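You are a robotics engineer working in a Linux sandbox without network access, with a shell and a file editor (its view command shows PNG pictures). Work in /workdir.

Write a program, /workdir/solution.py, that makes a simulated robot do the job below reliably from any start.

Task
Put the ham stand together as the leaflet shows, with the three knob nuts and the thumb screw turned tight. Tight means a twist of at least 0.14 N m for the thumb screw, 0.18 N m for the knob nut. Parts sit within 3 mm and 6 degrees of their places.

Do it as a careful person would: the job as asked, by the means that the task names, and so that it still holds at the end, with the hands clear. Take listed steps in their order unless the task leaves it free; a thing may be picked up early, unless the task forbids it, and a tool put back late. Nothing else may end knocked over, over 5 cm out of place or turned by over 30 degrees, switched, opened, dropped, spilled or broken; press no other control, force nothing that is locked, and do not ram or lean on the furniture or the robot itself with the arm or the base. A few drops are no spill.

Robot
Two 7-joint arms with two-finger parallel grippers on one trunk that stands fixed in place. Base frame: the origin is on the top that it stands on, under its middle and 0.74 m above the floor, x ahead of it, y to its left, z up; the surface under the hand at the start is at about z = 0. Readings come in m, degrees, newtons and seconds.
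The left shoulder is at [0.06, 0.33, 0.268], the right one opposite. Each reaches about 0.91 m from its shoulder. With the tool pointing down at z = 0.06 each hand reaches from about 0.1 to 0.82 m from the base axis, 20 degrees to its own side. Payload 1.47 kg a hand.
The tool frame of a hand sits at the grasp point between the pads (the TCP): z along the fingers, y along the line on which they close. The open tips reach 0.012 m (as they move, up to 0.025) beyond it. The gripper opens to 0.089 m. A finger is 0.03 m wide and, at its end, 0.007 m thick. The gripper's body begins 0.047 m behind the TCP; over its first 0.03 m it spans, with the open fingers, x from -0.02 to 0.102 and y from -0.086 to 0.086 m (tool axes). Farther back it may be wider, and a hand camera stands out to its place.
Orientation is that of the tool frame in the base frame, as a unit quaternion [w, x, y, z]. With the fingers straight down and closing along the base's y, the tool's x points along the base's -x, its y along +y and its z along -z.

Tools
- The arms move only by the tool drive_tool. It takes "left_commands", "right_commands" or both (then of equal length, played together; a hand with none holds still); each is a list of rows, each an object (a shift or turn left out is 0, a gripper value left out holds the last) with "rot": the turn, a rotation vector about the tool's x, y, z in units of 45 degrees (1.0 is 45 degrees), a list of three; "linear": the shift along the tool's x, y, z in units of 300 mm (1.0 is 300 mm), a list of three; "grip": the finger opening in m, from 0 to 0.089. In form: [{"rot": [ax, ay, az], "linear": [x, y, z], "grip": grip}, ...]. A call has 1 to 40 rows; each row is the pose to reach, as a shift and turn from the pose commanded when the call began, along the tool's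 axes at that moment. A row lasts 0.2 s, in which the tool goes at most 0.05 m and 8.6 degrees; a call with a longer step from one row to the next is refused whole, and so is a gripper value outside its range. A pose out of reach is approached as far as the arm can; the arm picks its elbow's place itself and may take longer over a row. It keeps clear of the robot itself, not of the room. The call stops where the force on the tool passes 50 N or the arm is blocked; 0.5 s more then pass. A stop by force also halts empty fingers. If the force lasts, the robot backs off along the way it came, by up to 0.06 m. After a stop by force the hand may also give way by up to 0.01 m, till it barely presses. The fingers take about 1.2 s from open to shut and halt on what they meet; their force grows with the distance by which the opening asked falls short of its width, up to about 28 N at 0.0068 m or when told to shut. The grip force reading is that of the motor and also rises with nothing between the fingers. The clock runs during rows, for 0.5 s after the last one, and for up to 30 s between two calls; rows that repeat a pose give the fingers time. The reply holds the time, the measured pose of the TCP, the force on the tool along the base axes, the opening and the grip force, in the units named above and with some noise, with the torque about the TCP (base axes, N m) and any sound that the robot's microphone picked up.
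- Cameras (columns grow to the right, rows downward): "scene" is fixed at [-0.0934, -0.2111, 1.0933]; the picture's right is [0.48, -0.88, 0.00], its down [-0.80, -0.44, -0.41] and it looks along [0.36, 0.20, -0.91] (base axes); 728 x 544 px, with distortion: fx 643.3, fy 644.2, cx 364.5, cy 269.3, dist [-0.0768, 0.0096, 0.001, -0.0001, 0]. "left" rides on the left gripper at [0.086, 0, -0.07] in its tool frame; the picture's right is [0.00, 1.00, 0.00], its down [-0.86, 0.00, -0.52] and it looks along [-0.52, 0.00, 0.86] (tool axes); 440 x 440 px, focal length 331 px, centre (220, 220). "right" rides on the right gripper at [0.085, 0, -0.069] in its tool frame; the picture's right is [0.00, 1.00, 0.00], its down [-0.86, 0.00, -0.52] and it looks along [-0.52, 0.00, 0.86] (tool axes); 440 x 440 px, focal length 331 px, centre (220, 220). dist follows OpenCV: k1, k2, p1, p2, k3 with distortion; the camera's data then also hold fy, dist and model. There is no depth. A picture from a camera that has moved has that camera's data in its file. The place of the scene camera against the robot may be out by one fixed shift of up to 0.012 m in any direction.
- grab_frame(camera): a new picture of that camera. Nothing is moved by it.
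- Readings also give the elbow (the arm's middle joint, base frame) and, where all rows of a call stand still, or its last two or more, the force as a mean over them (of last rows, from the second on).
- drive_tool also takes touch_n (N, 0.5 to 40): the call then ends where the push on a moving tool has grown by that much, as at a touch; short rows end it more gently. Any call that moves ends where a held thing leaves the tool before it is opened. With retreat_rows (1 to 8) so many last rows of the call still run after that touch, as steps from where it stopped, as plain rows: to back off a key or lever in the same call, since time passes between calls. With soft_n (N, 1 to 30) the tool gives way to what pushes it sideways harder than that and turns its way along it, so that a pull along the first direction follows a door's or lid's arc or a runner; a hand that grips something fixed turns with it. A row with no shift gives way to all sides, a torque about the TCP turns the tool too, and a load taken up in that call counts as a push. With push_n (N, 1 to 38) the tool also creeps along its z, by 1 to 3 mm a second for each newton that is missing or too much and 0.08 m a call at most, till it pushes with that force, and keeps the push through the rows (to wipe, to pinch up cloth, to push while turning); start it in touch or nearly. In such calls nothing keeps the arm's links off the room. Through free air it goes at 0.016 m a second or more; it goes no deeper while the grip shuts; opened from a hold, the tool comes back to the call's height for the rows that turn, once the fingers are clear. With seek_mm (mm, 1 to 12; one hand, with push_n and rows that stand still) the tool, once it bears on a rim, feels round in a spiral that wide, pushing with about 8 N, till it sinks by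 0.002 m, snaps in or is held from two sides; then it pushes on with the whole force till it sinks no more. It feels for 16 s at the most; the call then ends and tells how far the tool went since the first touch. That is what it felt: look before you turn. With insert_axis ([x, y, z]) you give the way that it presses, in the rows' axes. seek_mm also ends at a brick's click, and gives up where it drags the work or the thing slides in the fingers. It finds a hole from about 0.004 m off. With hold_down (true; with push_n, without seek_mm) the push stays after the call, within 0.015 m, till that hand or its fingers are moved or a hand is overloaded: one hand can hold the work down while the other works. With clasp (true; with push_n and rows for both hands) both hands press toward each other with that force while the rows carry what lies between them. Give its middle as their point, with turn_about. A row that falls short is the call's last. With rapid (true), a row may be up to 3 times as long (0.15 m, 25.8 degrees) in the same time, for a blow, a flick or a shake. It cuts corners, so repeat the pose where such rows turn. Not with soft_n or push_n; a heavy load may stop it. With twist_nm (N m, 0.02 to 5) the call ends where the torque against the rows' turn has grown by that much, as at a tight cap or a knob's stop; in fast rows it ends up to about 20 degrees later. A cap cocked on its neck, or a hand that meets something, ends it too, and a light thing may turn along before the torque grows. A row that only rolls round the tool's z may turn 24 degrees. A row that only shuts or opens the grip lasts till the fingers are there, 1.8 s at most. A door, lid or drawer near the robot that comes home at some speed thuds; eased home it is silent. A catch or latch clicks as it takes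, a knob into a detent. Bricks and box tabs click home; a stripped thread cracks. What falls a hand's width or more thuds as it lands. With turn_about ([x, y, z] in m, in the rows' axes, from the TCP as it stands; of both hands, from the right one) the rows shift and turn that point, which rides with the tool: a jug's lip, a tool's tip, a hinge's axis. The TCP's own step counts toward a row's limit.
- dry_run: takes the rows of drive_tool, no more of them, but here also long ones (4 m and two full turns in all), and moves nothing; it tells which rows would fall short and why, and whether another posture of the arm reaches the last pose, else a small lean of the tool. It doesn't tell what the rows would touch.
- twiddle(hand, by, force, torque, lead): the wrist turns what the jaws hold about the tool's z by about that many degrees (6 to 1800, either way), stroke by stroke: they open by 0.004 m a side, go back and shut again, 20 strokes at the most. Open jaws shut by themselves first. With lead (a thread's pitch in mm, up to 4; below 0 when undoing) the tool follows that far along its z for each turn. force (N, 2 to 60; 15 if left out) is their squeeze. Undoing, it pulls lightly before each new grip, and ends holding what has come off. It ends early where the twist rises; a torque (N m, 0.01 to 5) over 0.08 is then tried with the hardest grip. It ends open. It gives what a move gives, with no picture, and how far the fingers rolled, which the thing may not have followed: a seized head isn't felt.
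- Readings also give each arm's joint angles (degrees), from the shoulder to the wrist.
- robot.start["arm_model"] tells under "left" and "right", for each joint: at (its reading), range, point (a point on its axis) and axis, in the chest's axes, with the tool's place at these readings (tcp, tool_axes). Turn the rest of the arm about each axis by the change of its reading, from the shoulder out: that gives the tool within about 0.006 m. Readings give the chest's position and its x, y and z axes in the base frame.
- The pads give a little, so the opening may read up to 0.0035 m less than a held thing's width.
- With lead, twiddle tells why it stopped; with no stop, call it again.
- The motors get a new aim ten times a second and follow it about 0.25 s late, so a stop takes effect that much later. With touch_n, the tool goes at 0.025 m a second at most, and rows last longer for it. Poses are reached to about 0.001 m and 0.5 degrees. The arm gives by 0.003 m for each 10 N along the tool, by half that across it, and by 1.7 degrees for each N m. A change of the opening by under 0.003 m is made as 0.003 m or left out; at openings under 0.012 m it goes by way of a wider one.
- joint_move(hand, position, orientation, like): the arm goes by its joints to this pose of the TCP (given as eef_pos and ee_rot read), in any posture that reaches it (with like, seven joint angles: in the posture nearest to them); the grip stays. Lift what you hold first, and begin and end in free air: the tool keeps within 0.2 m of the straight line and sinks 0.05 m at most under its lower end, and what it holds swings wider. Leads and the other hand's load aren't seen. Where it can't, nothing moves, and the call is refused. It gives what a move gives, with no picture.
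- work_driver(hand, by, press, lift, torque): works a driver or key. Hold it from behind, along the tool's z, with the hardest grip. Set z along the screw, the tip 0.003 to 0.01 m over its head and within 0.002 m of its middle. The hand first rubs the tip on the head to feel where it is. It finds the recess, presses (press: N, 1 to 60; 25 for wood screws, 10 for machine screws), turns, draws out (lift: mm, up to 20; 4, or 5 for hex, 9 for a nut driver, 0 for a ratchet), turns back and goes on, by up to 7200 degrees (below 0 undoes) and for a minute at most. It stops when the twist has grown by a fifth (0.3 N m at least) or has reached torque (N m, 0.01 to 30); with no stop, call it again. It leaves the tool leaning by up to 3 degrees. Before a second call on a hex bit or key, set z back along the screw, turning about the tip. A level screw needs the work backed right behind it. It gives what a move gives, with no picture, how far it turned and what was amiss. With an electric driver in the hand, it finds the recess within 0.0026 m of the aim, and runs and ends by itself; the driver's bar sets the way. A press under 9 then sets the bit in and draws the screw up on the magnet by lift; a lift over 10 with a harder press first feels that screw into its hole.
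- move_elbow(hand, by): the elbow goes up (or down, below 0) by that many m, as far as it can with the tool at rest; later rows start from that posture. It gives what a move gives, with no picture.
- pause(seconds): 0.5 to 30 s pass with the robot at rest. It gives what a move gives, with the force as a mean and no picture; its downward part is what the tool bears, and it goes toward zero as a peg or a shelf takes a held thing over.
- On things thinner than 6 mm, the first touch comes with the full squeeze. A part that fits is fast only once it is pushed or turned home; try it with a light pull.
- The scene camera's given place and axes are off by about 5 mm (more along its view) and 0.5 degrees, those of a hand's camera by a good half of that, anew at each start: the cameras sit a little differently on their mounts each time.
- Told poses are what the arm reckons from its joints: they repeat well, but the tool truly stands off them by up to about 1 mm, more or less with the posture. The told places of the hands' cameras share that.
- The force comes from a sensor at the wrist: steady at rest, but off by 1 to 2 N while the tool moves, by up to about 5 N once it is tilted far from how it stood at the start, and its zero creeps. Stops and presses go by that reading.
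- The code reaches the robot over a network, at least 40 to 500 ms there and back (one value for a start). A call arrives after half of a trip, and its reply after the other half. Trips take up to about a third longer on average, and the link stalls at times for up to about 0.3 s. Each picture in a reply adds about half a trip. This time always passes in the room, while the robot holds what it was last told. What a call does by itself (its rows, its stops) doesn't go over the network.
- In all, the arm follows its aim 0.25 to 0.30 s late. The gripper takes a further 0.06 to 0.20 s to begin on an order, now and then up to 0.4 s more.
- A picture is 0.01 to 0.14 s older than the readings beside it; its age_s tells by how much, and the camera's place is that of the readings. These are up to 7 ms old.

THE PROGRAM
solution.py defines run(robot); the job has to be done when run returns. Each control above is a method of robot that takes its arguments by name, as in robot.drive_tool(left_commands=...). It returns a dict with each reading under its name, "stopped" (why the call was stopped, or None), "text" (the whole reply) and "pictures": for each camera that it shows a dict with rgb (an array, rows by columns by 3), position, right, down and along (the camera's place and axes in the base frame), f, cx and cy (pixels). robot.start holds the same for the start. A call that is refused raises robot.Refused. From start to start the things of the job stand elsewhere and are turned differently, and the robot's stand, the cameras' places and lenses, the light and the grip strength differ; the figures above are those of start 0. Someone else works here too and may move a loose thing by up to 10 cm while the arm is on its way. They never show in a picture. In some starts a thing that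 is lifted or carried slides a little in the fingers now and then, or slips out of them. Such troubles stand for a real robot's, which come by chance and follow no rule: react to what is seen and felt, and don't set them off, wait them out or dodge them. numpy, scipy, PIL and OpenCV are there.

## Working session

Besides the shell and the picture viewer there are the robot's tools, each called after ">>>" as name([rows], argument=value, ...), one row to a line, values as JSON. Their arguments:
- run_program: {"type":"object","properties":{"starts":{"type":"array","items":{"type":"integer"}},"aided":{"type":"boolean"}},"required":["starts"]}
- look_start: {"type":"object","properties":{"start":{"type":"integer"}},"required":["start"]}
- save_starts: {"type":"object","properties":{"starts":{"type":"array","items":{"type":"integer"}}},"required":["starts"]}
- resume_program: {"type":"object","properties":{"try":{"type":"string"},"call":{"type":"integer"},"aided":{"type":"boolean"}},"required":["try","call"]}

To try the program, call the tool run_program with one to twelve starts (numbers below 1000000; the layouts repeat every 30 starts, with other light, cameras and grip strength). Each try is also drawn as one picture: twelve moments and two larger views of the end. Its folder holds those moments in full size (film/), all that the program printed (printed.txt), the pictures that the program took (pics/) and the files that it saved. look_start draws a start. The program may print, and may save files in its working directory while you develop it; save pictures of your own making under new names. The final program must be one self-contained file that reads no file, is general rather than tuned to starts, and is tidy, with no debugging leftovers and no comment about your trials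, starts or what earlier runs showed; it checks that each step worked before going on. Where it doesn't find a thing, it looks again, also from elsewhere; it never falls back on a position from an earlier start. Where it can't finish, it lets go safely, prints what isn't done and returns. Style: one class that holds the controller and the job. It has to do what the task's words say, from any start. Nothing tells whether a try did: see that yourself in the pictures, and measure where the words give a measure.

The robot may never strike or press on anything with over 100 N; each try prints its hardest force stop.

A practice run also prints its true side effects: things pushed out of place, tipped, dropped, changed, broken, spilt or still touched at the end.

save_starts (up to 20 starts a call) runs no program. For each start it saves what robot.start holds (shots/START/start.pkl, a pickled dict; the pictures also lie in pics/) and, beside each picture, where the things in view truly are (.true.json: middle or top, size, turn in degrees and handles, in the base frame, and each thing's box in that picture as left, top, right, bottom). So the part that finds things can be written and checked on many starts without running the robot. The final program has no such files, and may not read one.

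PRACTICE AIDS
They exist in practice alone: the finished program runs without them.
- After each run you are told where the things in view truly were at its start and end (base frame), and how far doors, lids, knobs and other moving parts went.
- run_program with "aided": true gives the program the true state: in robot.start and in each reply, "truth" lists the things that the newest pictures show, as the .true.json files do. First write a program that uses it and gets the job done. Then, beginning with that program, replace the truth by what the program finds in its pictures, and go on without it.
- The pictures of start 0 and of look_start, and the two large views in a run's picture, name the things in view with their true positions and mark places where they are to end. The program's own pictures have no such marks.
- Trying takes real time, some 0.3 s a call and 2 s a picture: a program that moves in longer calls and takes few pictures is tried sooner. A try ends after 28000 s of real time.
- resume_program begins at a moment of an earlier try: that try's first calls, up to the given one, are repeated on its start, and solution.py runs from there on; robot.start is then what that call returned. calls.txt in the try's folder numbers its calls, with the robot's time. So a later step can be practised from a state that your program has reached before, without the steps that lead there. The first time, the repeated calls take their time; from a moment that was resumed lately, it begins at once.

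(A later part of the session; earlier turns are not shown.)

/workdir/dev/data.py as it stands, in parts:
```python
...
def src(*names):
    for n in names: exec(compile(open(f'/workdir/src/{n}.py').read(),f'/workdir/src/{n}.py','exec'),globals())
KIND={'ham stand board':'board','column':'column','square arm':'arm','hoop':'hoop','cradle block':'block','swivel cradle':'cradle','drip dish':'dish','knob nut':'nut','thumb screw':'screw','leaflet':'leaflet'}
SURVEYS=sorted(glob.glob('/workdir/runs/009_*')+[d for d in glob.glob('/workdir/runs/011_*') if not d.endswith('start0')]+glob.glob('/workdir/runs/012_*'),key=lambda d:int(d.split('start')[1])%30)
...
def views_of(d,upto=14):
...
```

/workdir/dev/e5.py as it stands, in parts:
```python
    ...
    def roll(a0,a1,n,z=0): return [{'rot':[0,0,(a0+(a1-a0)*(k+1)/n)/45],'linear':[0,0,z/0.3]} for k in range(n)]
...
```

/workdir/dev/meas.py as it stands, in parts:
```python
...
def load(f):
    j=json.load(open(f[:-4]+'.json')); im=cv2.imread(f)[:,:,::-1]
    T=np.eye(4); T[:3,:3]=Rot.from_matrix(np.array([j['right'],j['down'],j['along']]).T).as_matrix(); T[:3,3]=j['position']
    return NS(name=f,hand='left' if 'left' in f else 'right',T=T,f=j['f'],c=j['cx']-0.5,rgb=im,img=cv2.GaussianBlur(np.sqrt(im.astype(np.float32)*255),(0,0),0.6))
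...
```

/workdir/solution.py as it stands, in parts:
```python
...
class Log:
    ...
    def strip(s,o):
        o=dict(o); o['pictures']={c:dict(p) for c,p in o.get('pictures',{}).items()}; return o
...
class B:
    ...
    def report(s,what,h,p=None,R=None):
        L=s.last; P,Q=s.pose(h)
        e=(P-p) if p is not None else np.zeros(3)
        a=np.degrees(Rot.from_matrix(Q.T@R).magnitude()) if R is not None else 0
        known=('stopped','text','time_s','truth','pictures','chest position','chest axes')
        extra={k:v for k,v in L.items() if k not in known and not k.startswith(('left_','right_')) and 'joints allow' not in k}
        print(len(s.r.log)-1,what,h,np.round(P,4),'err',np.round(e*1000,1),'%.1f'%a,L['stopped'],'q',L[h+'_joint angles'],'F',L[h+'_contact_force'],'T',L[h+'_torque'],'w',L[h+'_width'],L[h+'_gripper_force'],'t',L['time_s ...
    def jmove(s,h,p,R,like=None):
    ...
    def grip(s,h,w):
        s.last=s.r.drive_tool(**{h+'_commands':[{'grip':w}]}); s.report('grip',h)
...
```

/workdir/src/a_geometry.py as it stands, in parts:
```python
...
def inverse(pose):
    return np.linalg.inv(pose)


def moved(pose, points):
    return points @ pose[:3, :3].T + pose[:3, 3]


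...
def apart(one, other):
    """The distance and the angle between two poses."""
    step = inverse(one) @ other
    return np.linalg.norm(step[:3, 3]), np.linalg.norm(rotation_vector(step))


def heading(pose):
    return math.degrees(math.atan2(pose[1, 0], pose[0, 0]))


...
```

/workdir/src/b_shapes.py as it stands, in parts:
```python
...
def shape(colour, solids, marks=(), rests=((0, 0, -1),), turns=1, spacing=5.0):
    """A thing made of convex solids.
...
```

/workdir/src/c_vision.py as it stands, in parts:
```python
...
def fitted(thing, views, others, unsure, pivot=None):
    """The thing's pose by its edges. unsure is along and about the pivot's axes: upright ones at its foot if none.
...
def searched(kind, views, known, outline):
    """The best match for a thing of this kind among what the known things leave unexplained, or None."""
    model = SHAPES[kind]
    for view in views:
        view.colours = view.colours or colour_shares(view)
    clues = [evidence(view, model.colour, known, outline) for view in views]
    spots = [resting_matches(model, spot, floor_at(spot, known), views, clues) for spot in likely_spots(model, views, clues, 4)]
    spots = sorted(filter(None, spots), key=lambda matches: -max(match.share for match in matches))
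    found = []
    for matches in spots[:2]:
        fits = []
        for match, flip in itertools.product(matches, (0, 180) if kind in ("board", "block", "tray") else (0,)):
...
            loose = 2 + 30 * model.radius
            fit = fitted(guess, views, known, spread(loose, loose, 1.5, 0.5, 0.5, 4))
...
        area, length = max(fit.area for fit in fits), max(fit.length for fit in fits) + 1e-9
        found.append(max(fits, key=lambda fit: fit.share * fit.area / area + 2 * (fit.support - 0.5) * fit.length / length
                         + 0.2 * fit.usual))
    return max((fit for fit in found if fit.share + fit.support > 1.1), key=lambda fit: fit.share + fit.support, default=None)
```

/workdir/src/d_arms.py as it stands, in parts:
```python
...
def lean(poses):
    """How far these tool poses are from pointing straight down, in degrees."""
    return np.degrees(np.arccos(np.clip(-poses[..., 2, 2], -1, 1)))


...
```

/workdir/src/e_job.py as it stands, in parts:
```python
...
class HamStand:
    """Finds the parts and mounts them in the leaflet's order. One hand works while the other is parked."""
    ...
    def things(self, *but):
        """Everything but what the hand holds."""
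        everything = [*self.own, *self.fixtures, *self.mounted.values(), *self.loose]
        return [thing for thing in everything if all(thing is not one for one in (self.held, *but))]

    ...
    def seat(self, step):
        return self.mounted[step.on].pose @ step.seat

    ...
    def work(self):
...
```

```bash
            pose = board.pose @ shift(x * MM, y * MM) @ turn(z=yaw)
            swept = np.vstack([moved(one, rim) for one in between(board.pose, pose, 3)[1:]])
            if all(depth_outside(thing.shape.planes, moved(inverse(thing.pose), swept)).min() > 0.008 for thing in around):
                plans = self.workable(pose, 60) and self.plans(board, destination([pose], 0.0))
                if plans:
                    return plans[0]
        return None

    # ----------------------------------------------------------------------------------- handling

    def grasp(self, part, plan):
        """Closes the fingers on the part, looking at it from farther off and from close by on the way."""
        self.take_turn(plan.hand)
        grip, planned = plan.grip, part.pose @ plan.grip.pose
        self.travel(planned @ shift(z=-HOVER), opening_for(grip.width))
        for back in (0.035, 0.035):
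            self.resight(part, [self.look()], spread(2, 2, 0.3, 0.2, 0.2, 3), spread(5, 5, 3, 5, 5, 8))
            if apart(planned, part.pose @ grip.pose)[0] > 0.008:
                raise RuntimeError(f"the {part.kind} lies otherwise than was planned for")
            self.move(part.pose @ grip.pose @ shift(z=-back))
        if not self.feel(part.pose @ grip.pose, 6):
            self.fingers(max(0.0, grip.width - 0.011))
            if -0.005 < self.reading("width") - grip.width < 0.004:
                part.grip, part.home, self.held = squared_up(grip, inverse(part.pose) @ self.tool()), part.pose, part
                return
            self.fingers(opening_for(grip.width))
        part.lost = True
        self.move(planned @ shift(z=-HOVER))
        raise RuntimeError(f"the fingers did not get hold of the {part.kind}")

    def pick(self, part, plan):
        self.grasp(part, plan)
        self.move(shift(z=part.sunk + LIFT) @ self.tool(), 0.015)

    def release(self):
        """Opens the fingers a little and draws the hand back."""
        part, self.held = self.held, None
        self.fingers(min(part.grip.width + 0.012, WIDEST))
        self.move(self.tool() @ shift(z=-HOVER), 0.02)

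    def put_down(self, pose):
        """Sets the held part down on the table."""
        self.travel(shift(z=LIFT) @ pose @ self.held.grip.pose)
        self.sight_held(self.look())
        target = pose @ self.held.grip.pose
        self.move(shift(z=0.006) @ target)
        self.feel(shift(z=-0.006) @ target, 2.5, 0.001)
        self.held.sunk = 0.0
        self.release()

    def put_back(self):
        """Lowers the held part by touch to where it came from, and lets go. It has to be found anew."""
        part = self.held
        self.travel(shift(z=part.sunk + LIFT) @ part.home @ part.grip.pose)
        self.feel(shift(z=-0.003) @ part.home @ part.grip.pose, 3)
        part.lost = True
        self.release()

    def make_room(self):
        """Slides the board, by its long stud and its pin, if a knob would be out of easy reach."""
        board = self.mounted["board"]
        plan = not self.workable(board.pose, 45) and self.better_place()
        if plan:
            self.grasp(board, plan)
            self.drive(line(self.tool(), plan.pose @ board.grip.pose, 0.005, 1.5), touch_n=25)
            self.release()
            self.resight(board, [self.look()], spread(2, 2, 0.2, 0.03, 0.03, 2), spread(5, 5, 0.2, 0.03, 0.03, 6))

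    def above(self, step):
        """How far the held part is above its seat."""
        return (inverse(self.seat(step)) @ self.held.pose)[2, 3]

    def set_in(self, step, way):
        """Brings the held part over its seat, lines it up by eye, and lowers it by touch."""
        def target(height):
            return shift(z=height) @ self.seats(step).poses[way] @ self.held.grip.pose

        views = []
        for height, lead in ((step.entry + LIFT, self.travel), (step.entry + 0.008, self.move)):
            lead(target(height))
            views.append(self.look())
            self.sight_held(views[-1])
            self.sight_seat(step, views)
        self.move(target(step.entry + 0.003))
        for height, stride in ((step.entry - 0.005, 0.0012), (0.004, 0.005), (-0.004, 0.0012)):
            if height < self.above(step) and self.feel(target(height), 4 if step.twist else 6, stride):
                break
        enough = step.entry - 0.002 if step.twist else 0.0015
        for _ in range(2):
            if self.above(step) > enough:
                self.drive([self.tool()] * 3, push_n=10, seek_mm=4, insert_axis=(-self.tool()[2, :3]).tolist())
        if self.above(step) > enough:
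            self.move(shift(z=step.entry + 0.02 - self.above(step)) @ self.tool())
            raise RuntimeError(f"the {step.name} did not go in")
        if step.twist:
            self.drive([swung(self.tool(), self.held.pose[:3, 3], -yaw) for yaw in range(5, 31, 5)], push_n=3)

    def misfit(self, step):
        """How far a mounted part is off its seat: the distance and the angle."""
        off = inverse(self.seat(step)) @ self.mounted[step.name].pose
        return np.linalg.norm(off[:3, 3]), math.degrees(math.acos(min(1.0, off[2, 2]))) if step.twist else apart(EYE, off)[1]

    # ------------------------------------------------------------------------------------ turning

    def twist(self):
        """The torque with which the hand at rest tightens."""
        self.call("pause", seconds=0.5)
        return -self.reading("torque")[2]

    def strokes(self, arc, width):
        """Turns the knob on by some quick strokes. Tells whether its twist rose."""
        marks = [*arc[:-1:3], arc[-1]]
        poses = marks + marks[::-1]
        openings = [width - 0.011] * len(marks) + [width + 0.008] * len(marks)
        count = 40 // len(poses)
        return bool(self.drive(poses * count, openings * count, twist_nm=0.1)), count

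    def tighten(self, step, arc, width):
        """Turns the knob on slowly for one stroke, or till it is tight. Tells the twist that was reached."""
        self.fingers(width + 0.008)
        self.move(arc[0])
        idle, reached = self.twist(), 0.0
        self.fingers(width - 0.011)
        for _ in range(6):
            rows = line(self.tool(), arc[-1], swing=2)
            stopped = self.drive(rows[:40], twist_nm=max(0.04, step.twist + 0.02 - reached))
            reached = self.twist() - idle
            if reached >= step.twist or not stopped:
                break
        return reached

    def screw_down(self, step):
        """Runs the knob down its thread stroke by stroke, then turns it tight."""
        knob, width = self.mounted[step.name], GRIPS[step.kind][0].width
        hand, arc = self.arc(step, self.seat(step), self.things(knob))
        if len(arc) < 4:
            self.margin -= 0.002
            raise RuntimeError(f"no hand has room to turn the {step.name}")
        self.take_turn(hand)
        self.travel(shift(z=LIFT) @ arc[0], width + 0.012)
        before = self.seat(step)
        self.sight_seat(step, [self.look()])
        arc = shift(*(self.seat(step) - before)[:3, 3]) @ arc
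        height = max(0.0, (knob.pose - self.seat(step))[2, 3])
        self.move(shift(z=height + 0.022) @ arc[0])
        reached, spare = 0.0, height + 0.006
        if not self.feel(shift(z=height) @ arc[0], 6):
            while reached < step.twist and spare > 0:
                lowered = shift(z=max(0.0, min(height, spare - 0.008))) @ arc
                rose, count = self.strokes(lowered, width)
                spare -= PITCH * count * NOTCH * (len(arc) - 1) / 360
                reached = self.tighten(step, lowered, width) if rose else 0.0
                if reached < step.twist and rose:
                    self.fingers(width + 0.008)
                    self.move(lowered[0])
        self.fingers(width + 0.012)
        self.move(shift(z=LIFT) @ self.tool(), 0.02)
        knob.pose = self.seat(step) @ turn(z=heading(inverse(self.seat(step)) @ knob.pose))
        if reached < step.twist:
            raise RuntimeError(f"the {step.name} does not get tight")

    # -------------------------------------------------------------------------------------- steps

    def fetch(self, step):
        """Brings a part into this step's seat, or else to where it can be gripped better."""
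        if not self.parts(step.kind):
            self.survey()
        seat = self.seat(step)[:3, 3]
        parts = [self.held] if self.held else sorted(self.parts(step.kind), key=lambda one: math.dist(one.pose[:3, 3], seat))
        if not parts:
            raise RuntimeError(f"no {step.kind} is to be seen")
        direct = [(plan, part) for part in parts for plan in self.plans(part, self.seats(step))[:1]]
        plan, part = min(direct, key=lambda pair: pair[0].cost) if direct else (self.detour(parts[0], step), parts[0])
        if not self.held:
            self.pick(part, plan)
        if not direct:
            self.put_down(plan.pose)
            return
        self.set_in(step, plan.way)
        if not step.twist:
            part.pose, part.grip.pose = (part.pose @ turn(z=360 * plan.way / part.shape.turns),
                                         turn(z=-360 * plan.way / part.shape.turns) @ part.grip.pose)
        self.loose = [other for other in self.loose if other is not part]
        self.mounted[step.name] = part
        self.release()

    def check(self, step, seated):
        """Makes sure by eye that the part is at its seat, or on its way there. One that isn't counts as loose again."""
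        part, spin = self.mounted[step.name], 20 if step.twist else 2
        views = [self.look()]
        pose = self.sighted(part, views, spread(0.7, 0.7, 1, 0.7, 0.7, spin), spread(3, 3, 5, 5, 5, 3 * spin))
        part.pose, part.lost = part.pose if pose is None else pose, pose is None
        distance, angle = self.misfit(step)
        if part.lost or distance > (0.0025 if seated else step.entry + 0.002) or angle > 5:
            part.sunk = step.entry
            self.loose.append(self.mounted.pop(step.name))
            raise RuntimeError(f"the {step.name} does not sit right")

    def advance(self, step):
        """One go at a step, from however things stand. Tells whether the step is done."""
        while lost := [thing for thing in self.things() if thing.lost]:
            lost[0].lost = False
            self.find(lost[0])
        if not self.held and "cradle block" not in self.mounted:
            self.make_room()
        if step.name not in self.mounted:
            self.fetch(step)
            if step.name not in self.mounted:
                return False
            self.check(step, not step.twist)
        if step.twist:
            self.screw_down(step)
            self.check(step, True)
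        return True

    def mount(self, step):
        self.balked, self.margin = [], 0.002
        for _ in range(TRIES):
            try:
                if self.advance(step):
                    return True
            except RuntimeError as trouble:
                print(f"{step.name}: {trouble}")
        return False

    def work(self):
        self.unfold()
        self.survey()
        left = list(itertools.dropwhile(self.mount, STEPS))
        if self.held:
            self.put_back()
        self.park()
        print("Not done: " + ", ".join(step.name for step in left) if left else "The ham stand is put together.")


def run(robot):
    HamStand(robot).work()
E
python3 - <<'E'
s=open('src/d_arms.py').read()
s=s.replace('''def effort(arm, poses, balls, things):''','''def effort(arm, poses, balls, things, margin):''')
s=s.replace("np.where(room > 0.002, 2 * np.exp(-np.abs(room) / 0.006), np.inf)","np.where(room > margin, 2 * np.exp(-room.clip(margin) / 0.006), np.inf)")
s=s.replace('''        local = moved(inverse(thing.pose), centres)
        low, high = thing.shape.corners.min(0), thing.shape.corners.max(0)
        boxed = np.linalg.norm(local - np.clip(local, low, high), axis=2) - radii
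        near = boxed < room
        room[near] = np.minimum(room[near], np.maximum(boxed[near], depth_outside(thing.shape.planes, local[near]).min(1) - radii[near]))
''','''        boxed = box_distance(thing, centres) - radii
        near = boxed < room
        closer = depth_outside(thing.shape.planes, moved(inverse(thing.pose), centres[near])).min(1) - radii[near]
        room[near] = np.minimum(room[near], np.maximum(boxed[near], closer))
''')
s=s.replace('''def clearance(''','''def box_distance(thing, points):
    """How far these points are from the box round a thing."""
    local = moved(inverse(thing.pose), points)
    return np.linalg.norm(local - np.clip(local, thing.shape.corners.min(0), thing.shape.corners.max(0)), axis=-1)


def clearance(''')
s=s.replace('''GRIPS = {
''','''GRIPS = {
    "board": hold((60, 0, 35), X, 48, 5),
''')
s+='''

def raised(arm, pose, height):
    """The pose lifted to a height, and drawn in or out as far as the arm needs; None if it can't get there."""
    rise, inward = height - pose[2, 3], unit(np.r_[arm.shoulder[:2] - pose[:2, 3], 0])
    if rise < MM:
        return pose
    choices = np.array([shift(*inward * pull * rise + (0, 0, rise)) @ pose for pull in (0, 0.3, 0.6, 1, -0.5)])
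    return next(iter(choices[np.isfinite(postures(arm, choices)[1])]), None)


def route(arm, start, goal, balls, things):
    """The rows of the best way between two poses: straight up, over by the joints, and straight down."""
    best, least = [], np.inf
    for height in sorted({0.0, start[2, 3], goal[2, 3], *np.arange(0.12, 0.56, 0.04)}):
        first, last = raised(arm, start, height), raised(arm, goal, height)
        if first is None or last is None:
            continue
        poses = [start, *line(start, first), *sweep(arm, *postures(arm, np.array([first, last]))[0]), *line(last, goal)]
        rows = [row for before, row in zip(poses, poses[1:]) if not np.allclose(row, before, atol=1e-4)] or [goal]
        if len(rows) > least:
            break
        fine = np.array([start, *[pose for pair in zip([start, *rows], rows) for pose in between(*pair, 2)]])
        room = clearance(arm, postures(arm, fine)[0], balls, things)
        gone = np.r_[0, np.cumsum(np.linalg.norm(np.diff(fine[:, :3, 3], axis=0), axis=1))]
        wanted = np.minimum(0.025, np.minimum(room[0] + 0.15 * gone, room[-1] + 0.15 * (gone[-1] - gone)) - 0.002)
        cost = len(rows) + 3000 * max(0.0, (wanted - room).max())
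        if cost < least and (room > np.minimum(wanted, 0.008) - 0.002).all():
            best, least = rows, cost
    return best
'''
open('src/d_arms.py','w').write(s)

s=open('src/b_shapes.py').read()
s=s.replace('''def finger_reach(width):''','''def thing_at(kind, pose, sunk=0.0):
    """A thing of the room. sunk is how deep it stands in a socket."""
    return Record(kind=kind, shape=SHAPES[kind], pose=pose, sunk=sunk, lost=False)


def finger_reach(width):''')
open('src/b_shapes.py','w').write(s)

s=open('src/c_vision.py').read()
s=s.replace("trial = Record(shape=thing.shape, pose=thing.pose, support=0.0, length=0.0, gain=0.0)","trial = Record(**{**vars(thing), \"support\": 0.0, \"length\": 0.0})")
s=s.replace('''    trial.gain = weights @ (samples.strengths * np.exp(-0.5 * samples.places ** 2)).max(1)
    trial.support = trial.gain / trial.length
''','''    trial.support = weights @ (samples.strengths * np.exp(-0.5 * samples.places ** 2)).max(1) / trial.length
''')
s=s.replace('''            guess = Record(shape=model, pose=swung(match.pose, moved(match.pose, model.middle), flip))
''','''            guess = thing_at(kind, swung(match.pose, moved(match.pose, model.middle), flip))
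''')
s=s.replace('''            fits.append(Record(**vars(fit), kind=kind, area=match.area, share=match.share, usual=match.usual))
''','''            fit.pose = settled(fit, known, 1.0)
            fits.append(Record(**vars(fit), area=match.area, share=match.share, usual=match.usual))
''')
s=s.replace('''def searched(''','''def settled(thing, known, tolerance):
    """The nearest pose in which the thing rests on what is under it, if that is within a tolerance; else its own."""
    middle = moved(thing.pose, thing.shape.middle)
    spins = [turn(z=360 * k / thing.shape.turns) for k in range(thing.shape.turns)]
    rest = max((rest @ spin for rest in thing.shape.rests for spin in spins), key=lambda one: one[2, :3] @ thing.pose[2, :3])
    level = turn(z=heading(thing.pose @ inverse(rest))) @ rest
    pose = shift(*(middle - moved(level, thing.shape.middle))[:2], floor_at(middle[:2], known)) @ level
    return pose if np.abs(moved(pose - thing.pose, thing.shape.corners)).max() < tolerance else thing.pose


def searched(''')
open('src/c_vision.py','w').write(s)
E
cat > dev/fake.py <<'E'
# offline planning test: kinematic robot, perfect sight
exec(open('/workdir/dev/data.py').read()); src('a_geometry','b_shapes','c_vision','d_arms','e_job')
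def layout(n):
    for d in SURVEYS:
        if int(d.split('start')[1])%30==n: return survey(d)[2]
    T={}
    for c in('scene','left','right'):
        j=json.load(open(f'/workdir/shots/{n}/pics/000_{c}.true.json')); j=j if isinstance(j,list) else j['things']
        for t in j: T[(t['name'],tuple(t['centre']))]=t
    return list(T.values())
class Kin:
    Refused=KeyError
    def __init__(s,st): s.start=dict(st)
    def put(s,h,P):
        f=s.f; x,y,z,w=Rotation.from_matrix(P[:3,:3]).as_quat(); f.state[h+'_eef_pos']=P[:3,3]; f.state[h+'_ee_rot']=[w,x,y,z]; f.state[h+'_joint angles']=postures(f.arms[h],P[None])[0][0]
    def joint_move(s,**k): s.put(k['hand'],quatpose(k['position'],k['orientation'])); s.f.t+=4; return s.f.state
    def move_elbow(s,**k): return s.f.state
    def pause(s,**k): return s.f.state
    def drive_tool(s,**k):
        f=s.f; h=f.hand; f.state['stopped']=None; f.t+=.8
        base=f.tool(); last=base; rows=k[h+'_commands']; assert 1<=len(rows)<=40; Ps=[]
        for r in rows:
            P=base@shift(*np.array(r['linear'])*.3)@turn(*np.array(r['rot'])*45); d,a=apart(last,P); rv=rotation_vector(inverse(last)@P)
            assert d<=.05 and (a<=8.6 or (a<=24 and np.hypot(*rv[:2])<1)),(d,a); last=P; f.t+=.2; Ps.append(P)
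            if 'grip' in r: f.state[h+'_width']=r['grip']+(0.011 if r['grip']>0 else .002)*(r['grip']<f.state[h+'_width']-.005 and len(rows)==1); f.t+=.7*(d<1e-6 and a<1e-3)
        if 'twist_nm' in k and f.nst>3: f.state['stopped']='twist'
        f.nst+='twist_nm' in k
        if 'touch_n' in k and f.held and f.held.kind!='board' and np.linalg.norm(rows[0]['linear'])*.3<.00101: last=shift(z=.006)@last
        q,st=postures(f.arms[h],np.array(Ps)); err=np.abs(forward(f.arms[h],q)[0]-np.array(Ps)).max()
        if err>.001: f.ev.append(f'!IK{err*1000:.0f}')
        s.put(h,last); return f.state
class Fake(HamStand):
    def __init__(s,n):
        st=pickle.load(open(f'/workdir/shots/{n}/start.pkl','rb')); r=Kin(st); r.f=s; super().__init__(r); s.n=n; s.t=0; s.ev=[]; s.nst=0
        s.j=[i for i,d in enumerate(SURVEYS) if int(d.split('start')[1])%30==n][0]
    def look(s): return Record(told=s.tool())
    def twist(s): return 1.0*(s.state[s.hand+'_width']<.035)
    def take_stock(s,views):
        K,_=pickle.load(open(f'/workdir/tmp/known{s.j}.pkl','rb')); s.outline=np.array([[-.1,-.9],[.75,-.9],[.75,.9],[-.1,.9]]); n=0
        for k,P in K[3:]:
            t=thing_at(k,P); n+=k=='nut'; t.pose=settled(t,[],1)
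            if k in RACK: t.pose[2,3]=RACK[k][2,3]; t.sunk=.03
            if k=='board': s.mounted['board']=t
            elif k in('leaflet','tray','rack'): s.fixtures.append(t)
            elif k!='nut' or n<4: s.loose.append(t)
        return True
    def sighted(s,t,*a,**k): return t.pose
    def sight_held(s,v): pass
    def misfit(s,step): return 0,0
    def grasp(s,part,plan):
        s.ev.append(f"{part.kind[:3]}:{plan.hand[0]}{lean(part.pose@plan.grip.pose):.0f}"+(f"w{plan.grip.width*1000:.0f}" if part.kind in('dish','cradle') else '')); super().grasp(part,plan)
        if part.kind=='board': s.ev[-1]+='(%.0f,%.0f)'%tuple(apart(part.pose,plan.pose)*np.array([1000,1]))
    def set_in(s,step,way):
        s.ev[-1]+=f">{lean(s.seats(step).poses[way]@s.held.grip.pose):.0f}"; super().set_in(step,way); s.note(s.held,s.seats(step).poses[way]); s.held.grip.pose=inverse(s.held.pose)@s.tool()
    def put_down(s,pose): s.ev[-1]+=f">table{math.degrees(math.acos(min(1,pose[2,2]))):.0f}"; super().put_down(pose); 
    def screw_down(s,step):
        hand,arc=s.arc(step,s.seat(step),s.things(s.mounted[step.name])); s.ev[-1]+=f"/{hand[0]}{7.5*(len(arc)-1):.0f}"; s.nst=0; s.mounted[step.name].pose=shift(z=.007)@s.mounted[step.name].pose; super().screw_down(step)
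if __name__=='__main__':
    for n in eval(sys.argv[1]):
        if n in (9,17,19,21): continue
        t=time.time(); f=Fake(n); f.work(); print(n,f'{f.t:.0f}s cpu{time.time()-t:.0f}',' '.join(f.ev),flush=True)
E
(timeout 560 python3 dev/fake.py 'range(15)' > tmp/f1.txt 2>&1 &) ; timeout 560 python3 dev/fake.py 'range(15,30)' > tmp/f2.txt 2>&1; sleep 25; cat tmp/f1.txt tmp/f2.txt | grep -v "put together" | uniq
```

```text
hoop: no hand can move the hoop
0 677s cpu8 col:r0>0 nut:r0>0/r75 nut:r0>0/r75 blo:l0>0 nut:r0>0/r158 cra:r0w44>0 arm:l0>0 hoo:l30>60 scr:r0>0/r158 dis:r0w2>0
hoop: no hand can move the hoop
1 702s cpu9 col:l0>0 nut:l0>0/l68 nut:r0>0/r68 blo:r30>30 nut:l15>15/l158 cra:r15w44>15 arm:r0>0 hoo:r30>60 scr:r0>0/r158 dis:r0w2>0
hoop: no hand can move the hoop
2 691s cpu8 col:l0>0 nut:r0>0/r68 nut:l0>0/l68 blo:l0>0 nut:l0>0/l158 cra:r45w4>61 arm:l0>0 hoo:l30>60 scr:l0>0/l158 dis:l0w2>0
hoop: no hand can move the hoop
3 704s cpu9 col:l0>0 nut:r0>0/r75 nut:l0>0/l68 blo:l0>0 nut:r0>0/r158 cra:r15w44>15 arm:l0>0 hoo:l30>60 scr:r0>0/r158 dis:r0w2>0
hoop: no hand can move the hoop
4 719s cpu9 col:l0>0 nut:r0>0/r75 nut:r0>0/r75 blo:l0>0 nut:r0>0/r158 cra:r45w4>table0 cra:r0w44>0 arm:l0>0 hoo:l30>60 scr:r0>0/r158 dis:r0w2>0
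hoop: no hand can move the hoop
5 693s cpu8 col:l0>0 nut:r0>0/r60 nut:l0>0/l60 blo:l0>0 nut:l0>0/l158 cra:l0w44>0 arm:l0>0 hoo:l30>60 scr:l0>0/l158 dis:r0w2>0
hoop: no hand can move the hoop
6 730s cpu19 boa:r0(60,0) col:l15>15 nut:r0>0/r60 nut:l0>0/l60 blo:r0>0 nut:l0>0/l158 cra:r0w44>0 arm:l0>0 hoo:l30>60 scr:l0>0/l158 dis:l0w2>0
hoop: no hand can move the hoop
7 694s cpu9 col:l30>30 nut:r0>0/r75 nut:l0>0/l60 blo:l0>0 nut:l0>0/l158 cra:r0w44>0 arm:l0>0 hoo:l30>60 scr:l0>0/l158 dis:r0w2>0
hoop: no hand can move the hoop
8 698s cpu8 col:l0>0 nut:r0>0/r75 nut:r0>0/r75 blo:l0>0 nut:r0>0/r158 cra:r0w44>0 arm:l0>0 hoo:l30>60 scr:r33>30/r158 dis:r0w2>0
hoop: no hand can move the hoop
10 689s cpu9 col:l0>0 nut:r0>0/r75 nut:r0>0/r75 blo:l0>0 nut:r0>0/r158 cra:r0w44>0 arm:l0>0 hoo:l30>60 scr:r30>30/r158 dis:r0w2>0
hoop: no hand can move the hoop
11 725s cpu9 col:r15>15 nut:r0>0/r68 nut:r0>0/r68 blo:r0>0 nut:l0>0/l158 cra:r30w4>table52 cra:r22w44>30 arm:l0>0 hoo:l30>60 scr:r0>0/r158 dis:r0w2>0
hoop: no hand can move the hoop
12 696s cpu9 col:l0>0 nut:r0>0/r75 nut:r0>0/r60 blo:l0>0 nut:l0>0/l158 cra:l0w44>0 arm:l0>0 hoo:l30>60 scr:l0>0/l158 dis:r0w2>0
hoop: no hand can move the hoop
13 676s cpu8 col:l15>15 nut:r0>0/r75 nut:r0>0/r60 blo:r0>0 nut:l0>0/l158 cra:r0w44>0 arm:l0>0 hoo:l30>60 scr:l0>0/l158 dis:l0w2>0
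hoop: no hand can move the hoop
14 704s cpu11 boa:r0(14,5) col:l15>15 nut:l0>0/l68 nut:l0>0/l68 blo:l0>0 nut:r0>0/r158 cra:r0w44>0 arm:r0>0 hoo:l30>60 scr:l15>15/l158 dis:r0w2>0
hoop: no hand can move the hoop
15 688s cpu10 col:l30>30 nut:r0>0/r68 nut:l0>0/l68 blo:l0>0 nut:l0>0/l158 cra:l0w44>0 arm:l0>0 hoo:l30>60 scr:l15>15/l158 dis:r0w2>0
hoop: no hand can move the hoop
16 660s cpu9 col:r0>0 nut:l0>0/l75 nut:l0>0/l75 blo:r0>0 nut:r0>0/r158 cra:r0w44>0 arm:r0>0 hoo:r30>60 scr:r0>0/r158 dis:r0w2>0
hoop: no hand can move the hoop
18 706s cpu9 col:l15>15 nut:r0>0/r75 nut:l0>0/l60 blo:l0>0 nut:l0>0/l158 cra:l0w44>0 arm:l0>0 hoo:l30>60 scr:r15>15/l158 dis:r0w2>0
hoop: no hand can move the hoop
20 692s cpu8 col:l0>0 nut:r0>0/r68 nut:l0>0/l68 blo:l0>0 nut:l0>0/l158 cra:r0w44>0 arm:l0>0 hoo:l30>60 scr:l0>0/l158 dis:r0w2>0
hoop: no hand can move the hoop
22 687s cpu10 col:l0>0 nut:l0>0/l75 nut:l0>0/l75 blo:r0>0 nut:r0>0/r158 cra:l0w44>0 arm:l0>0 hoo:r30>60 scr:l0>0/l158 dis:l0w2>0
hoop: no hand can move the hoop
23 673s cpu10 col:r15>15 nut:r0>0/r75 nut:r0>0/r75 blo:l0>0 nut:l15>15/l158 cra:r15w44>15 arm:r0>0 hoo:l30>60 scr:r0>0/r158 dis:r0w2>0
hoop: no hand can move the hoop
24 677s cpu9 col:r0>0 nut:r0>0/r75 nut:r0>0/r75 blo:l0>0 nut:l0>0/l158 cra:r22w44>30 arm:l0>0 hoo:l30>60 scr:l0>0/l158 dis:r0w2>0
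hoop: no hand can move the hoop
25 705s cpu16 boa:r0(45,0) col:l15>15 nut:r0>0/r60 nut:l0>0/l60 blo:l0>0 nut:l0>0/l158 cra:l0w44>0 arm:l0>0 hoo:l30>60 scr:l0>0/l158 dis:r0w2>0
hoop: no hand can move the hoop
26 686s cpu9 col:l0>0 nut:l0>0/l68 nut:r0>0/r68 blo:r0>0 nut:r15>15/r158 cra:r0w44>0 arm:l0>0 hoo:l30>60 scr:l0>0/l158 dis:l0w2>0
hoop: no hand can move the hoop
27 725s cpu9 boa:r0(10,0) col:l15>15 nut:r0>0/r60 nut:l0>0/l60 blo:l0>0 nut:r15>15/r158 cra:l0w44>0 arm:l0>0 hoo:l30>60 scr:l0>0/l158 dis:r0w2>0
hoop: no hand can move the hoop
28 676s cpu9 col:r0>0 nut:r0>0/r75 nut:r0>0/r75 blo:l0>0 nut:r15>15/r158 cra:l0w44>0 arm:r0>0 hoo:r30>60 scr:r15>15/r158 dis:l0w2>0
hoop: no hand can move the hoop
29 694s cpu8 col:r15>15 nut:r0>0/r68 nut:l0>0/l60 blo:l0>0 nut:l0>0/l158 cra:r15w44>15 arm:l0>0 hoo:l30>60 scr:l0>0/l158 dis:r0w2>0
```

```bash
cd /workdir; export OMP_NUM_THREADS=1 OPENBLAS_NUM_THREADS=1; sed -i 's/n+=k==.nut.; t.pose=settled(t,\[\],1)/n+=k=="nut"; t.pose=shift(*P[:3,3])@turn(z=heading(P)) if k in RACK else settled(t,[],1)/' dev/fake.py
ls runs/010_start9 runs/010_start9/pics | head -40; head -12 runs/010_start9/calls.txt; python3 - <<'E'
import pickle
L=pickle.load(open('/workdir/runs/010_start9/log.pkl','rb'))
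for n,kw,o in L:
    if n=='grab_frame': print(list(o.keys())); print(o['truth'][:3]); print(o['text'][:300]); break
for n,kw,o in L:
    if o.get('stopped'): print(n,o['stopped'],'|',[ (k,v) for k,v in o.items() if not k.startswith(('left_','right_','chest','text','truth','pic'))])
E
df -h /workdir | tail -1; du -sh runs
```

```text
runs/010_start9:
calls.txt
film
film.png
log.pkl
pics
printed.txt
solution.py

runs/010_start9/pics:
072_left.json
072_left.png
075_left.json
075_left.png
078_left.json
078_left.png
081_left.json
081_left.png
084_left.json
084_left.png
087_left.json
087_left.png
090_left.json
090_left.png
093_left.json
093_left.png
095_left.json
095_left.png
1 2.4 s drive_tool
2 2.5 s grab_frame
3 3.9 s drive_tool
4 5.0 s drive_tool
5 5.0 s grab_frame
6 6.9 s drive_tool
7 7.0 s grab_frame
8 8.2 s drive_tool
9 8.3 s grab_frame
10 10.4 s drive_tool
11 11.7 s drive_tool
12 12.7 s drive_tool
['stopped', 'text', 'taken', 'truth', 'pictures', 'wall']
[{'name': 'ham stand board', 'centre': [0.278, 0.171, 0.029], 'size': [0.38, 0.17, 0.058], 'yaw': -90.0, 'tilt': 0, 'foot_top_z': [0.0, 0.058]}, {'name': 'column', 'centre': [0.279, 0.306, 0.069], 'size': [0.05, 0.156, 0.085], 'yaw': 90.0, 'tilt': 0, 'foot_top_z': [0.026, 0.111]}, {'name': 'cradle block', 'centre': [0.208, -0.159, 0.01], 'size': [0.15, 0.05, 0.02], 'yaw': 179.0, 'tilt': 0, 'foot_top_z': [0.0, 0.02]}]
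taken
drive_tool stopped in row 34 (left hand): the torque grew by the amount asked; the commanded pose is now the measured one | [('stopped', 'stopped in row 34 (left hand): the torque grew by the amount asked; the commanded pose is now the measured one'), ('time_s', 139.8), ("left joints allow a turn about the tool's z of", [230.0, -210.0]), ('stopped in row 34 (left hand)', 'the torque grew by the amount asked; the commanded pose is now the measured one'), ('wall', 49.9)]
drive_tool stopped in row 2 (left hand): the torque grew by the amount asked; the commanded pose is now the measured one | [('stopped', 'stopped in row 2 (left hand): the torque grew by the amount asked; the commanded pose is now the measured one'), ('time_s', 141.9), ("left joints allow a turn about the tool's z of", [230.0, -210.0]), ('stopped in row 2 (left hand)', 'the torque grew by the amount asked; the commanded pose is now the measured one'), ('wall', 6.7)]
drive_tool stopped in row 2 (left hand): the torque grew by the amount asked; the commanded pose is now the measured one | [('stopped', 'stopped in row 2 (left hand): the torque grew by the amount asked; the commanded pose is now the measured one'), ('time_s', 143.0), ("left joints allow a turn about the tool's z of", [230.0, -210.0]), ('stopped in row 2 (left hand)', 'the torque grew by the amount asked; the commanded pose is now the measured one'), ('wall', 6.4)]
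/dev/vda        252G  2.1G   80G   3% /
531M	runs
```

```bash
cd /workdir; cat > dev/debug.py <<'E'


# ===== development logging =====
import pickle, time, traceback, sys
KINDS={'ham stand board':'board','column':'column','square arm':'arm','hoop':'hoop','cradle block':'block','swivel cradle':'cradle','drip dish':'dish','knob nut':'nut','thumb screw':'screw','leaflet':'leaflet'}
class Spy:
    def __init__(s,r): s._r=r; s.start=r.start; s.Refused=r.Refused; s.n=0; s.f=open('dbg.txt','w'); s.truth=[]; s.t0=time.time()
    def say(s,*a): print(*a,file=s.f,flush=True)
    def __getattr__(s,name):
        f=getattr(s._r,name)
        def g(**kw):
            s.n+=1
            try: o=f(**kw)
            except s.Refused as e: s.say(s.n,name,'REFUSED',e); raise
            if name=='grab_frame': s.truth=o.get('truth') or []; s.say(s.n,'pic',kw['camera']); return o
            h=s.job.hand; who=[]; fr=sys._getframe()
            while fr:
                if fr.f_code.co_name in('feel','fingers','travel','move','park','strokes','tighten','set_in','grasp','release','put_down','make_room','screw_down','pick') and fr.f_code.co_name not in who: who.append(fr.f_code.co_name)
                fr=fr.f_back
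            rows=kw.get(h+'_commands',[]); opt={k:(v if not isinstance(v,float) else round(v,2)) for k,v in kw.items() if k in('touch_n','push_n','seek_mm','twist_nm','soft_n')}
            extra={k:v for k,v in o.items() if not k.startswith(('left_','right_','chest','text','truth','pic','stopped','time_s')) and 'joints allow' not in k}
            s.say(s.n,f"{o['time_s']:.0f}s",name[:5],'<'.join(who[:2]),h[0],len(rows),opt or '',np.round(np.array(o[h+'_eef_pos'])*1000,1).tolist(),'y%.1f'%heading(Rotation.from_quat(np.roll(o[h+'_ee_rot'],-1)).as_matrix()),'F',o.get(h+'_mean force',o[h+'_contact_force']),'T',o[h+'_torque'],'w',o[h+'_width'],o[h+'_gripper_force'],'j3',o[h+'_joint angles'][2],(o['stopped'] or '').replace('; the commanded pose is now the measured one',''),extra or '')
            return o
        return g
class Debug(HamStand):
    def __init__(s,r):
        super().__init__(Spy(r)); s.robot.job=s; s.say=s.robot.say; s.fits=[]; s.views={}
    def look(s):
        v=super().look(); v.n=s.robot.n; v.truth=s.robot.truth; return v
    def err(s,kind,pose):
        sh=SHAPES[kind]; p=moved(pose,sh.corners); c=moved(pose,sh.middle)
        T=[t for t in s.robot.truth if KINDS.get(t['name'])==kind]
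        if not T: return ''
        t=min(T,key=lambda t:math.dist(t['centre'],c)); m=360/sh.turns
        return 'err %s yaw%.0f tilt %.0f/%s'%(np.round((c-t['centre'])*1000,1).tolist(),(heading(pose)-t['yaw']+m/2)%m-m/2,math.degrees(math.acos(min(1,pose[2,2]))),t['tilt'])
    def sighted(s,thing,views,unsure,wider,pivot=None):
        fs=[fitted(thing,views,s.things(),one,pivot) for one in(unsure,wider)]
        pose=super().sighted(thing,views,unsure,wider,pivot)
        d=lambda p:'%s %.1fd'%(np.round((moved(p,thing.shape.middle)-moved(thing.pose,thing.shape.middle))*1000,1).tolist(),apart(p,thing.pose)[1])
        s.say('   fit',len(s.fits),thing.kind,'held' if pivot is not None else '','%.2f/%.2f L%.0f'%(fs[0].support,fs[1].support,fs[0].length),*(['NONE'] if pose is None else [d(pose),s.err(thing.kind,pose)]))
        for v in views: s.views[v.n]=dict(hand=[h for h in HANDS if s.cameras[h] is v.camera][0],told=v.told,tool=v.tool,focal=v.focal,centre=v.centre,error=v.camera.error,table=v.camera.table,width=v.width,held=[(r.kind,r.pose) for r in v.riders[1:]])
        s.fits.append(dict(kind=thing.kind,prior=thing.pose,pose=pose,views=[v.n for v in views],others=[(t.kind,t.pose) for t in s.things(thing)],unsure=unsure,wider=wider,pivot=pivot,truth=s.robot.truth,near=fs[0].pose,far=fs[1].pose))
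        return pose
    def take_stock(s,views):
        t=time.process_time(); ok=super().take_stock(views); s.robot.truth=[t for v in views for t in v.truth]
        s.say('STOCK',ok,'cpu %.1f'%(time.process_time()-t))
        for t in s.things()[3:]: s.say('   ',t.kind,np.round(t.pose[:3,3]*1000,1).tolist(),'%.0f'%heading(t.pose),'%.2f'%getattr(t,'support',0),s.err(t.kind,t.pose))
        return ok
    def advance(s,step):
        s.say('== STEP',step.name,'after call',s.robot.n)
        try: return super().advance(step)
        except RuntimeError as e: s.say('!! TROUBLE',e); raise
        finally: pickle.dump((s.views,s.fits),open('fits.pkl','wb'))
    def grasp(s,part,plan):
        s.say('-- grasp',part.kind,plan.hand,'lean %.0f > %.0f'%(lean(part.pose@plan.grip.pose),lean(plan.pose@plan.grip.pose)),'w',plan.grip.width); super().grasp(part,plan)
    def above(s,step):
        a=super().above(step); off=inverse(s.seat(step))@s.held.pose
        if getattr(s,'_n',0)!=s.robot.n: s._n=s.robot.n; s.say('   above',np.round(off[:3,3]*1000,1).tolist())
        return a
    def misfit(s,step):
        m=super().misfit(step); off=inverse(s.seat(step))@s.mounted[step.name].pose; s.say('   misfit',step.name,np.round(off[:3,3]*1000,1).tolist(),'%.1f'%m[1]); return m
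    def tighten(s,*a):
        r=super().tighten(*a); s.say('   tighten %.3f'%r); return r
_new_view=new_view
def new_view(picture,camera,position,width):
    v=_new_view(picture,camera,position,width); v.width=width; return v
def run(robot):
    job=Debug(robot)
    try: job.work()
    except Exception: job.say(traceback.format_exc()); print(traceback.format_exc()[-600:])
    job.say('END',job.state['time_s'],'wall',round(time.time()-job.robot.t0))
E
cat > dev/build.sh <<'E'
#!/bin/bash
cd /workdir
python3 - "$@" <<'P'
import sys
t='\n\n'.join(open(f'/workdir/src/{n}.py').read().strip('\n')+'\n' for n in('a_geometry','b_shapes','c_vision','d_arms','e_job'))
for extra in sys.argv[1:]: t+=open(f'/workdir/dev/{extra}.py').read()
open('/workdir/solution.py','w').write(t); compile(t,'solution.py','exec'); print(len(t.splitlines()),'lines')
P
E
chmod +x dev/build.sh; dev/build.sh debug; export OMP_NUM_THREADS=1 OPENBLAS_NUM_THREADS=1; python3 dev/fake.py '[0,6]'
cat > dev/t3.py <<'E'
# take_stock on saved surveys
exec(open('/workdir/dev/data.py').read()); src('a_geometry','b_shapes','c_vision','d_arms','e_job')
for j in eval(sys.argv[1]):
    d=SURVEYS[j]; V,cams,T=views_of(d); n=int(d.split('start')[1])
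    st=pickle.load(open(f'/workdir/shots/{n%30}/start.pkl','rb')); f=HamStand(Record(start=st)); f.cameras=cams
    for c in cams.values(): c.error=EYE
    t0=time.time(); ok=f.take_stock(V); out=[]
    for t in f.things()[3:]:
        c=moved(t.pose,t.shape.middle); C=[u for u in T if KIND.get(u['name'])==t.kind]
        if C and t.kind!='leaflet':
            u=min(C,key=lambda u:math.dist(u['centre'],c)); m=360/t.shape.turns; a=(heading(t.pose)-u['yaw']+m/2)%m-m/2
            out.append(f"{t.kind[:3]}{math.dist(u['centre'],c)*1000:.1f}"+(f"/y{a:.0f}" if abs(a)>2 and t.shape.turns<6 and not u['tilt'] else '')+(f"/t{math.degrees(math.acos(min(1,t.pose[2,2]))):.0f}" if t.pose[2,2]<.9995 else '')+(f"/z{t.pose[2,3]*1000:.0f}" if abs(t.pose[2,3])>1e-6 and t.kind not in RACK else ''))
    print(n,ok,f'{time.time()-t0:.0f}s',' '.join(out),flush=True)
E
(python3 dev/t3.py 'range(0,14)' > tmp/f1.txt 2>&1 &); python3 dev/t3.py 'range(14,27)' > tmp/f2.txt 2>&1; sleep 12; cat tmp/f1.txt tmp/f2.txt
```

```text
1574 lines
The ham stand is put together.
0 674s cpu8 col:r0>0 nut:r0>0/r75 nut:r0>0/r75 blo:l0>0 nut:r0>0/r158 cra:r0w44>0 arm:l0>0 hoo:l0>0 scr:r0>0/r158 dis:r0w2>0
The ham stand is put together.
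6 727s cpu19 boa:r0(60,0) col:l15>15 nut:r0>0/r60 nut:l0>0/l60 blo:r0>0 nut:l0>0/l158 cra:r0w44>0 arm:l0>0 hoo:l0>0 scr:l0>0/l158 dis:l0w2>0
0 True 9s boa1.1 arm1.5 hoo2.6 col1.1 blo0.9 dis0.6 cra0.8 scr0.3 nut1.7 nut1.3 nut1.1
31 True 8s boa1.1 arm1.2 hoo3.2 col0.8 blo1.2 dis1.9 cra2.7 scr2.0 nut1.9 nut1.4 nut1.1
32 True 9s boa1.0 arm0.6 hoo1.0 col0.5 blo1.0 dis1.0 cra0.6/t90/z22 scr0.8 nut0.7 nut1.3 nut1.2
33 True 9s boa0.3 arm0.7 hoo1.5 col1.1 blo0.2 dis1.9 cra1.0 scr1.4 nut0.6 nut1.1 nut0.7
4 True 9s boa1.0 arm0.8 hoo1.1 col1.3 blo0.9 dis0.7 cra0.6/t90/z22 scr0.3 nut0.8 nut0.5 nut1.5
Traceback (most recent call last):
  File "/workdir/dev/t3.py", line 7, in <module>
    t0=time.time(); ok=f.take_stock(V); out=[]
                       ~~~~~~~~~~~~^^^
  File "/workdir/src/e_job.py", line 213, in take_stock
    self.loose += filter(None, [searched(kind, views, self.things(), self.outline)])
                                ~~~~~~~~^^^^^^^^^^^^^^^^^^^^^^^^^^^^^^^^^^^^^^^^^^
  File "/workdir/src/c_vision.py", line 364, in searched
    found.append(max(fits, key=lambda fit: fit.share * fit.area / area + 2 * (fit.support - 0.5) * fit.length / length
                 ~~~^^^^^^^^^^^^^^^^^^^^^^^^^^^^^^^^^^^^^^^^^^^^^^^^^^^^^^^^^^^^^^^^^^^^^^^^^^^^^^^^^^^^^^^^^^^^^^^^^^
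  File "/workdir/src/c_vision.py", line 364, in <lambda>
    found.append(max(fits, key=lambda fit: fit.share * fit.area / area + 2 * (fit.support - 0.5) * fit.length / length
                                           ~~~~~~~~~~~~~~~~~~~~~^~~~~~
ZeroDivisionError: float division by zero
45 True 9s boa0.6 arm1.3 hoo1.2 col0.5 blo0.7 dis0.8 cra0.7 scr0.7 nut1.1 nut0.8 nut1.2
46 True 9s boa0.8 arm1.5 hoo0.9 col0.7 blo1.3 dis0.6 cra1.1 scr0.6 nut1.3 nut1.5 nut0.6
48 True 9s boa1.0 arm1.4 hoo2.2 col1.0 blo1.1 dis0.5 cra1.8 scr0.1 nut0.9 nut1.8 nut0.9
50 True 9s boa0.6 arm1.3 hoo1.3 col1.4 blo1.3 dis1.8 cra0.8 scr0.3 nut1.4 nut1.2 nut0.7
52 True 9s boa0.7 arm0.8 hoo0.7 col0.8 blo1.2 dis1.0 cra1.1 scr1.3 nut1.0 nut1.4 nut1.4
23 True 9s boa0.7 arm0.8 hoo0.9 col0.9 blo0.7 dis1.1 cra0.6 scr0.8 nut0.7 nut0.9 nut1.4
54 True 9s boa0.5 arm1.1 hoo1.3 col0.7 blo0.4 dis2.8 cra1.7/t52/z4 scr0.4 nut0.7 nut0.8 nut0.5
55 True 9s boa0.8 arm1.0 hoo0.9 col0.7 blo0.3 dis0.3 cra1.0 scr1.2 nut0.9 nut0.6 nut0.9
56 True 9s boa0.3 arm0.4 hoo0.4 col1.0 blo0.5 dis0.6 cra1.1 scr0.2 nut0.9 nut0.9 nut0.6
57 True 9s boa0.7 arm0.7 hoo1.9 col0.6 blo0.8 dis0.9 cra1.2 scr1.3 nut0.8 nut1.2 nut0.9
28 True 9s boa0.3 arm1.3 hoo1.0 col1.1 blo0.5 dis0.5 cra1.4 scr0.4 nut1.1 nut0.8 nut0.6
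58 True 8s boa0.5 arm1.6 hoo1.8 col0.6 blo0.2 dis0.4 cra1.1 scr0.3 nut0.8 nut0.6 nut0.7
59 True 8s boa1.3 arm1.2 hoo1.7 col1.1 blo0.9 dis1.2 cra0.7 scr1.3 nut1.5 nut1.3 nut1.6
```

```bash
cd /workdir; export OMP_NUM_THREADS=1 OPENBLAS_NUM_THREADS=1; python3 - <<'E'
s=open('src/c_vision.py').read()
s=s.replace("area, length = max(fit.area for fit in fits), max(fit.length for fit in fits) + 1e-9","area, length = max(1, *[fit.area for fit in fits]), max(1, *[fit.length for fit in fits])")
open('src/c_vision.py','w').write(s)
E
(python3 dev/t3.py 'range(5,10)' > tmp/f1.txt 2>&1 &); python3 dev/t3.py 'range(10,14)' > tmp/f2.txt 2>&1; sleep 14; cat tmp/f1.txt tmp/f2.txt; dev/build.sh debug
```

```text
35 True 8s boa1.1 arm0.6 hoo1.3 col1.4 blo0.9 dis1.3 cra1.4 scr0.3 nut1.0 nut0.6 nut1.0
36 True 9s boa1.7 arm1.8 hoo1.8 col1.3 blo1.8 dis1.2 cra1.3 scr1.2 nut1.4 nut1.5 nut1.2
7 True 9s boa0.8 arm1.2 hoo1.3 col1.2 blo0.9 dis1.4 cra1.2 scr1.7 nut0.6 nut0.8 nut0.9
38 True 9s boa0.5 arm0.9 hoo1.4 col0.7 blo0.4 dis0.2 cra0.6 scr2.3/t63/z3 nut0.7 nut0.5 nut0.5
40 True 8s boa1.1 arm0.9 hoo1.6 col1.5 blo0.6 dis0.1 cra1.9/z5 scr0.9 nut0.9 nut1.1 nut1.3
41 True 9s boa0.7 arm0.8 hoo1.1 col0.6 blo1.2 dis1.5 cra0.4/t90/z22 scr1.4 nut0.6 nut0.6 nut0.6
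42 True 9s boa0.8 arm1.1 hoo1.1 col1.3 blo0.6 dis0.9 cra1.5 scr1.1 nut0.6 nut1.0 nut1.3
43 True 9s boa0.6 arm1.0 hoo0.7 col0.8 blo0.8 dis0.8 cra0.7 scr0.7 nut0.8 nut0.7 nut0.8
44 True 9s boa1.2 arm1.0 hoo1.1 col0.6 blo0.7 dis1.0 cra0.8 scr0.7 nut1.1 nut1.3 nut0.9
1574 lines
```

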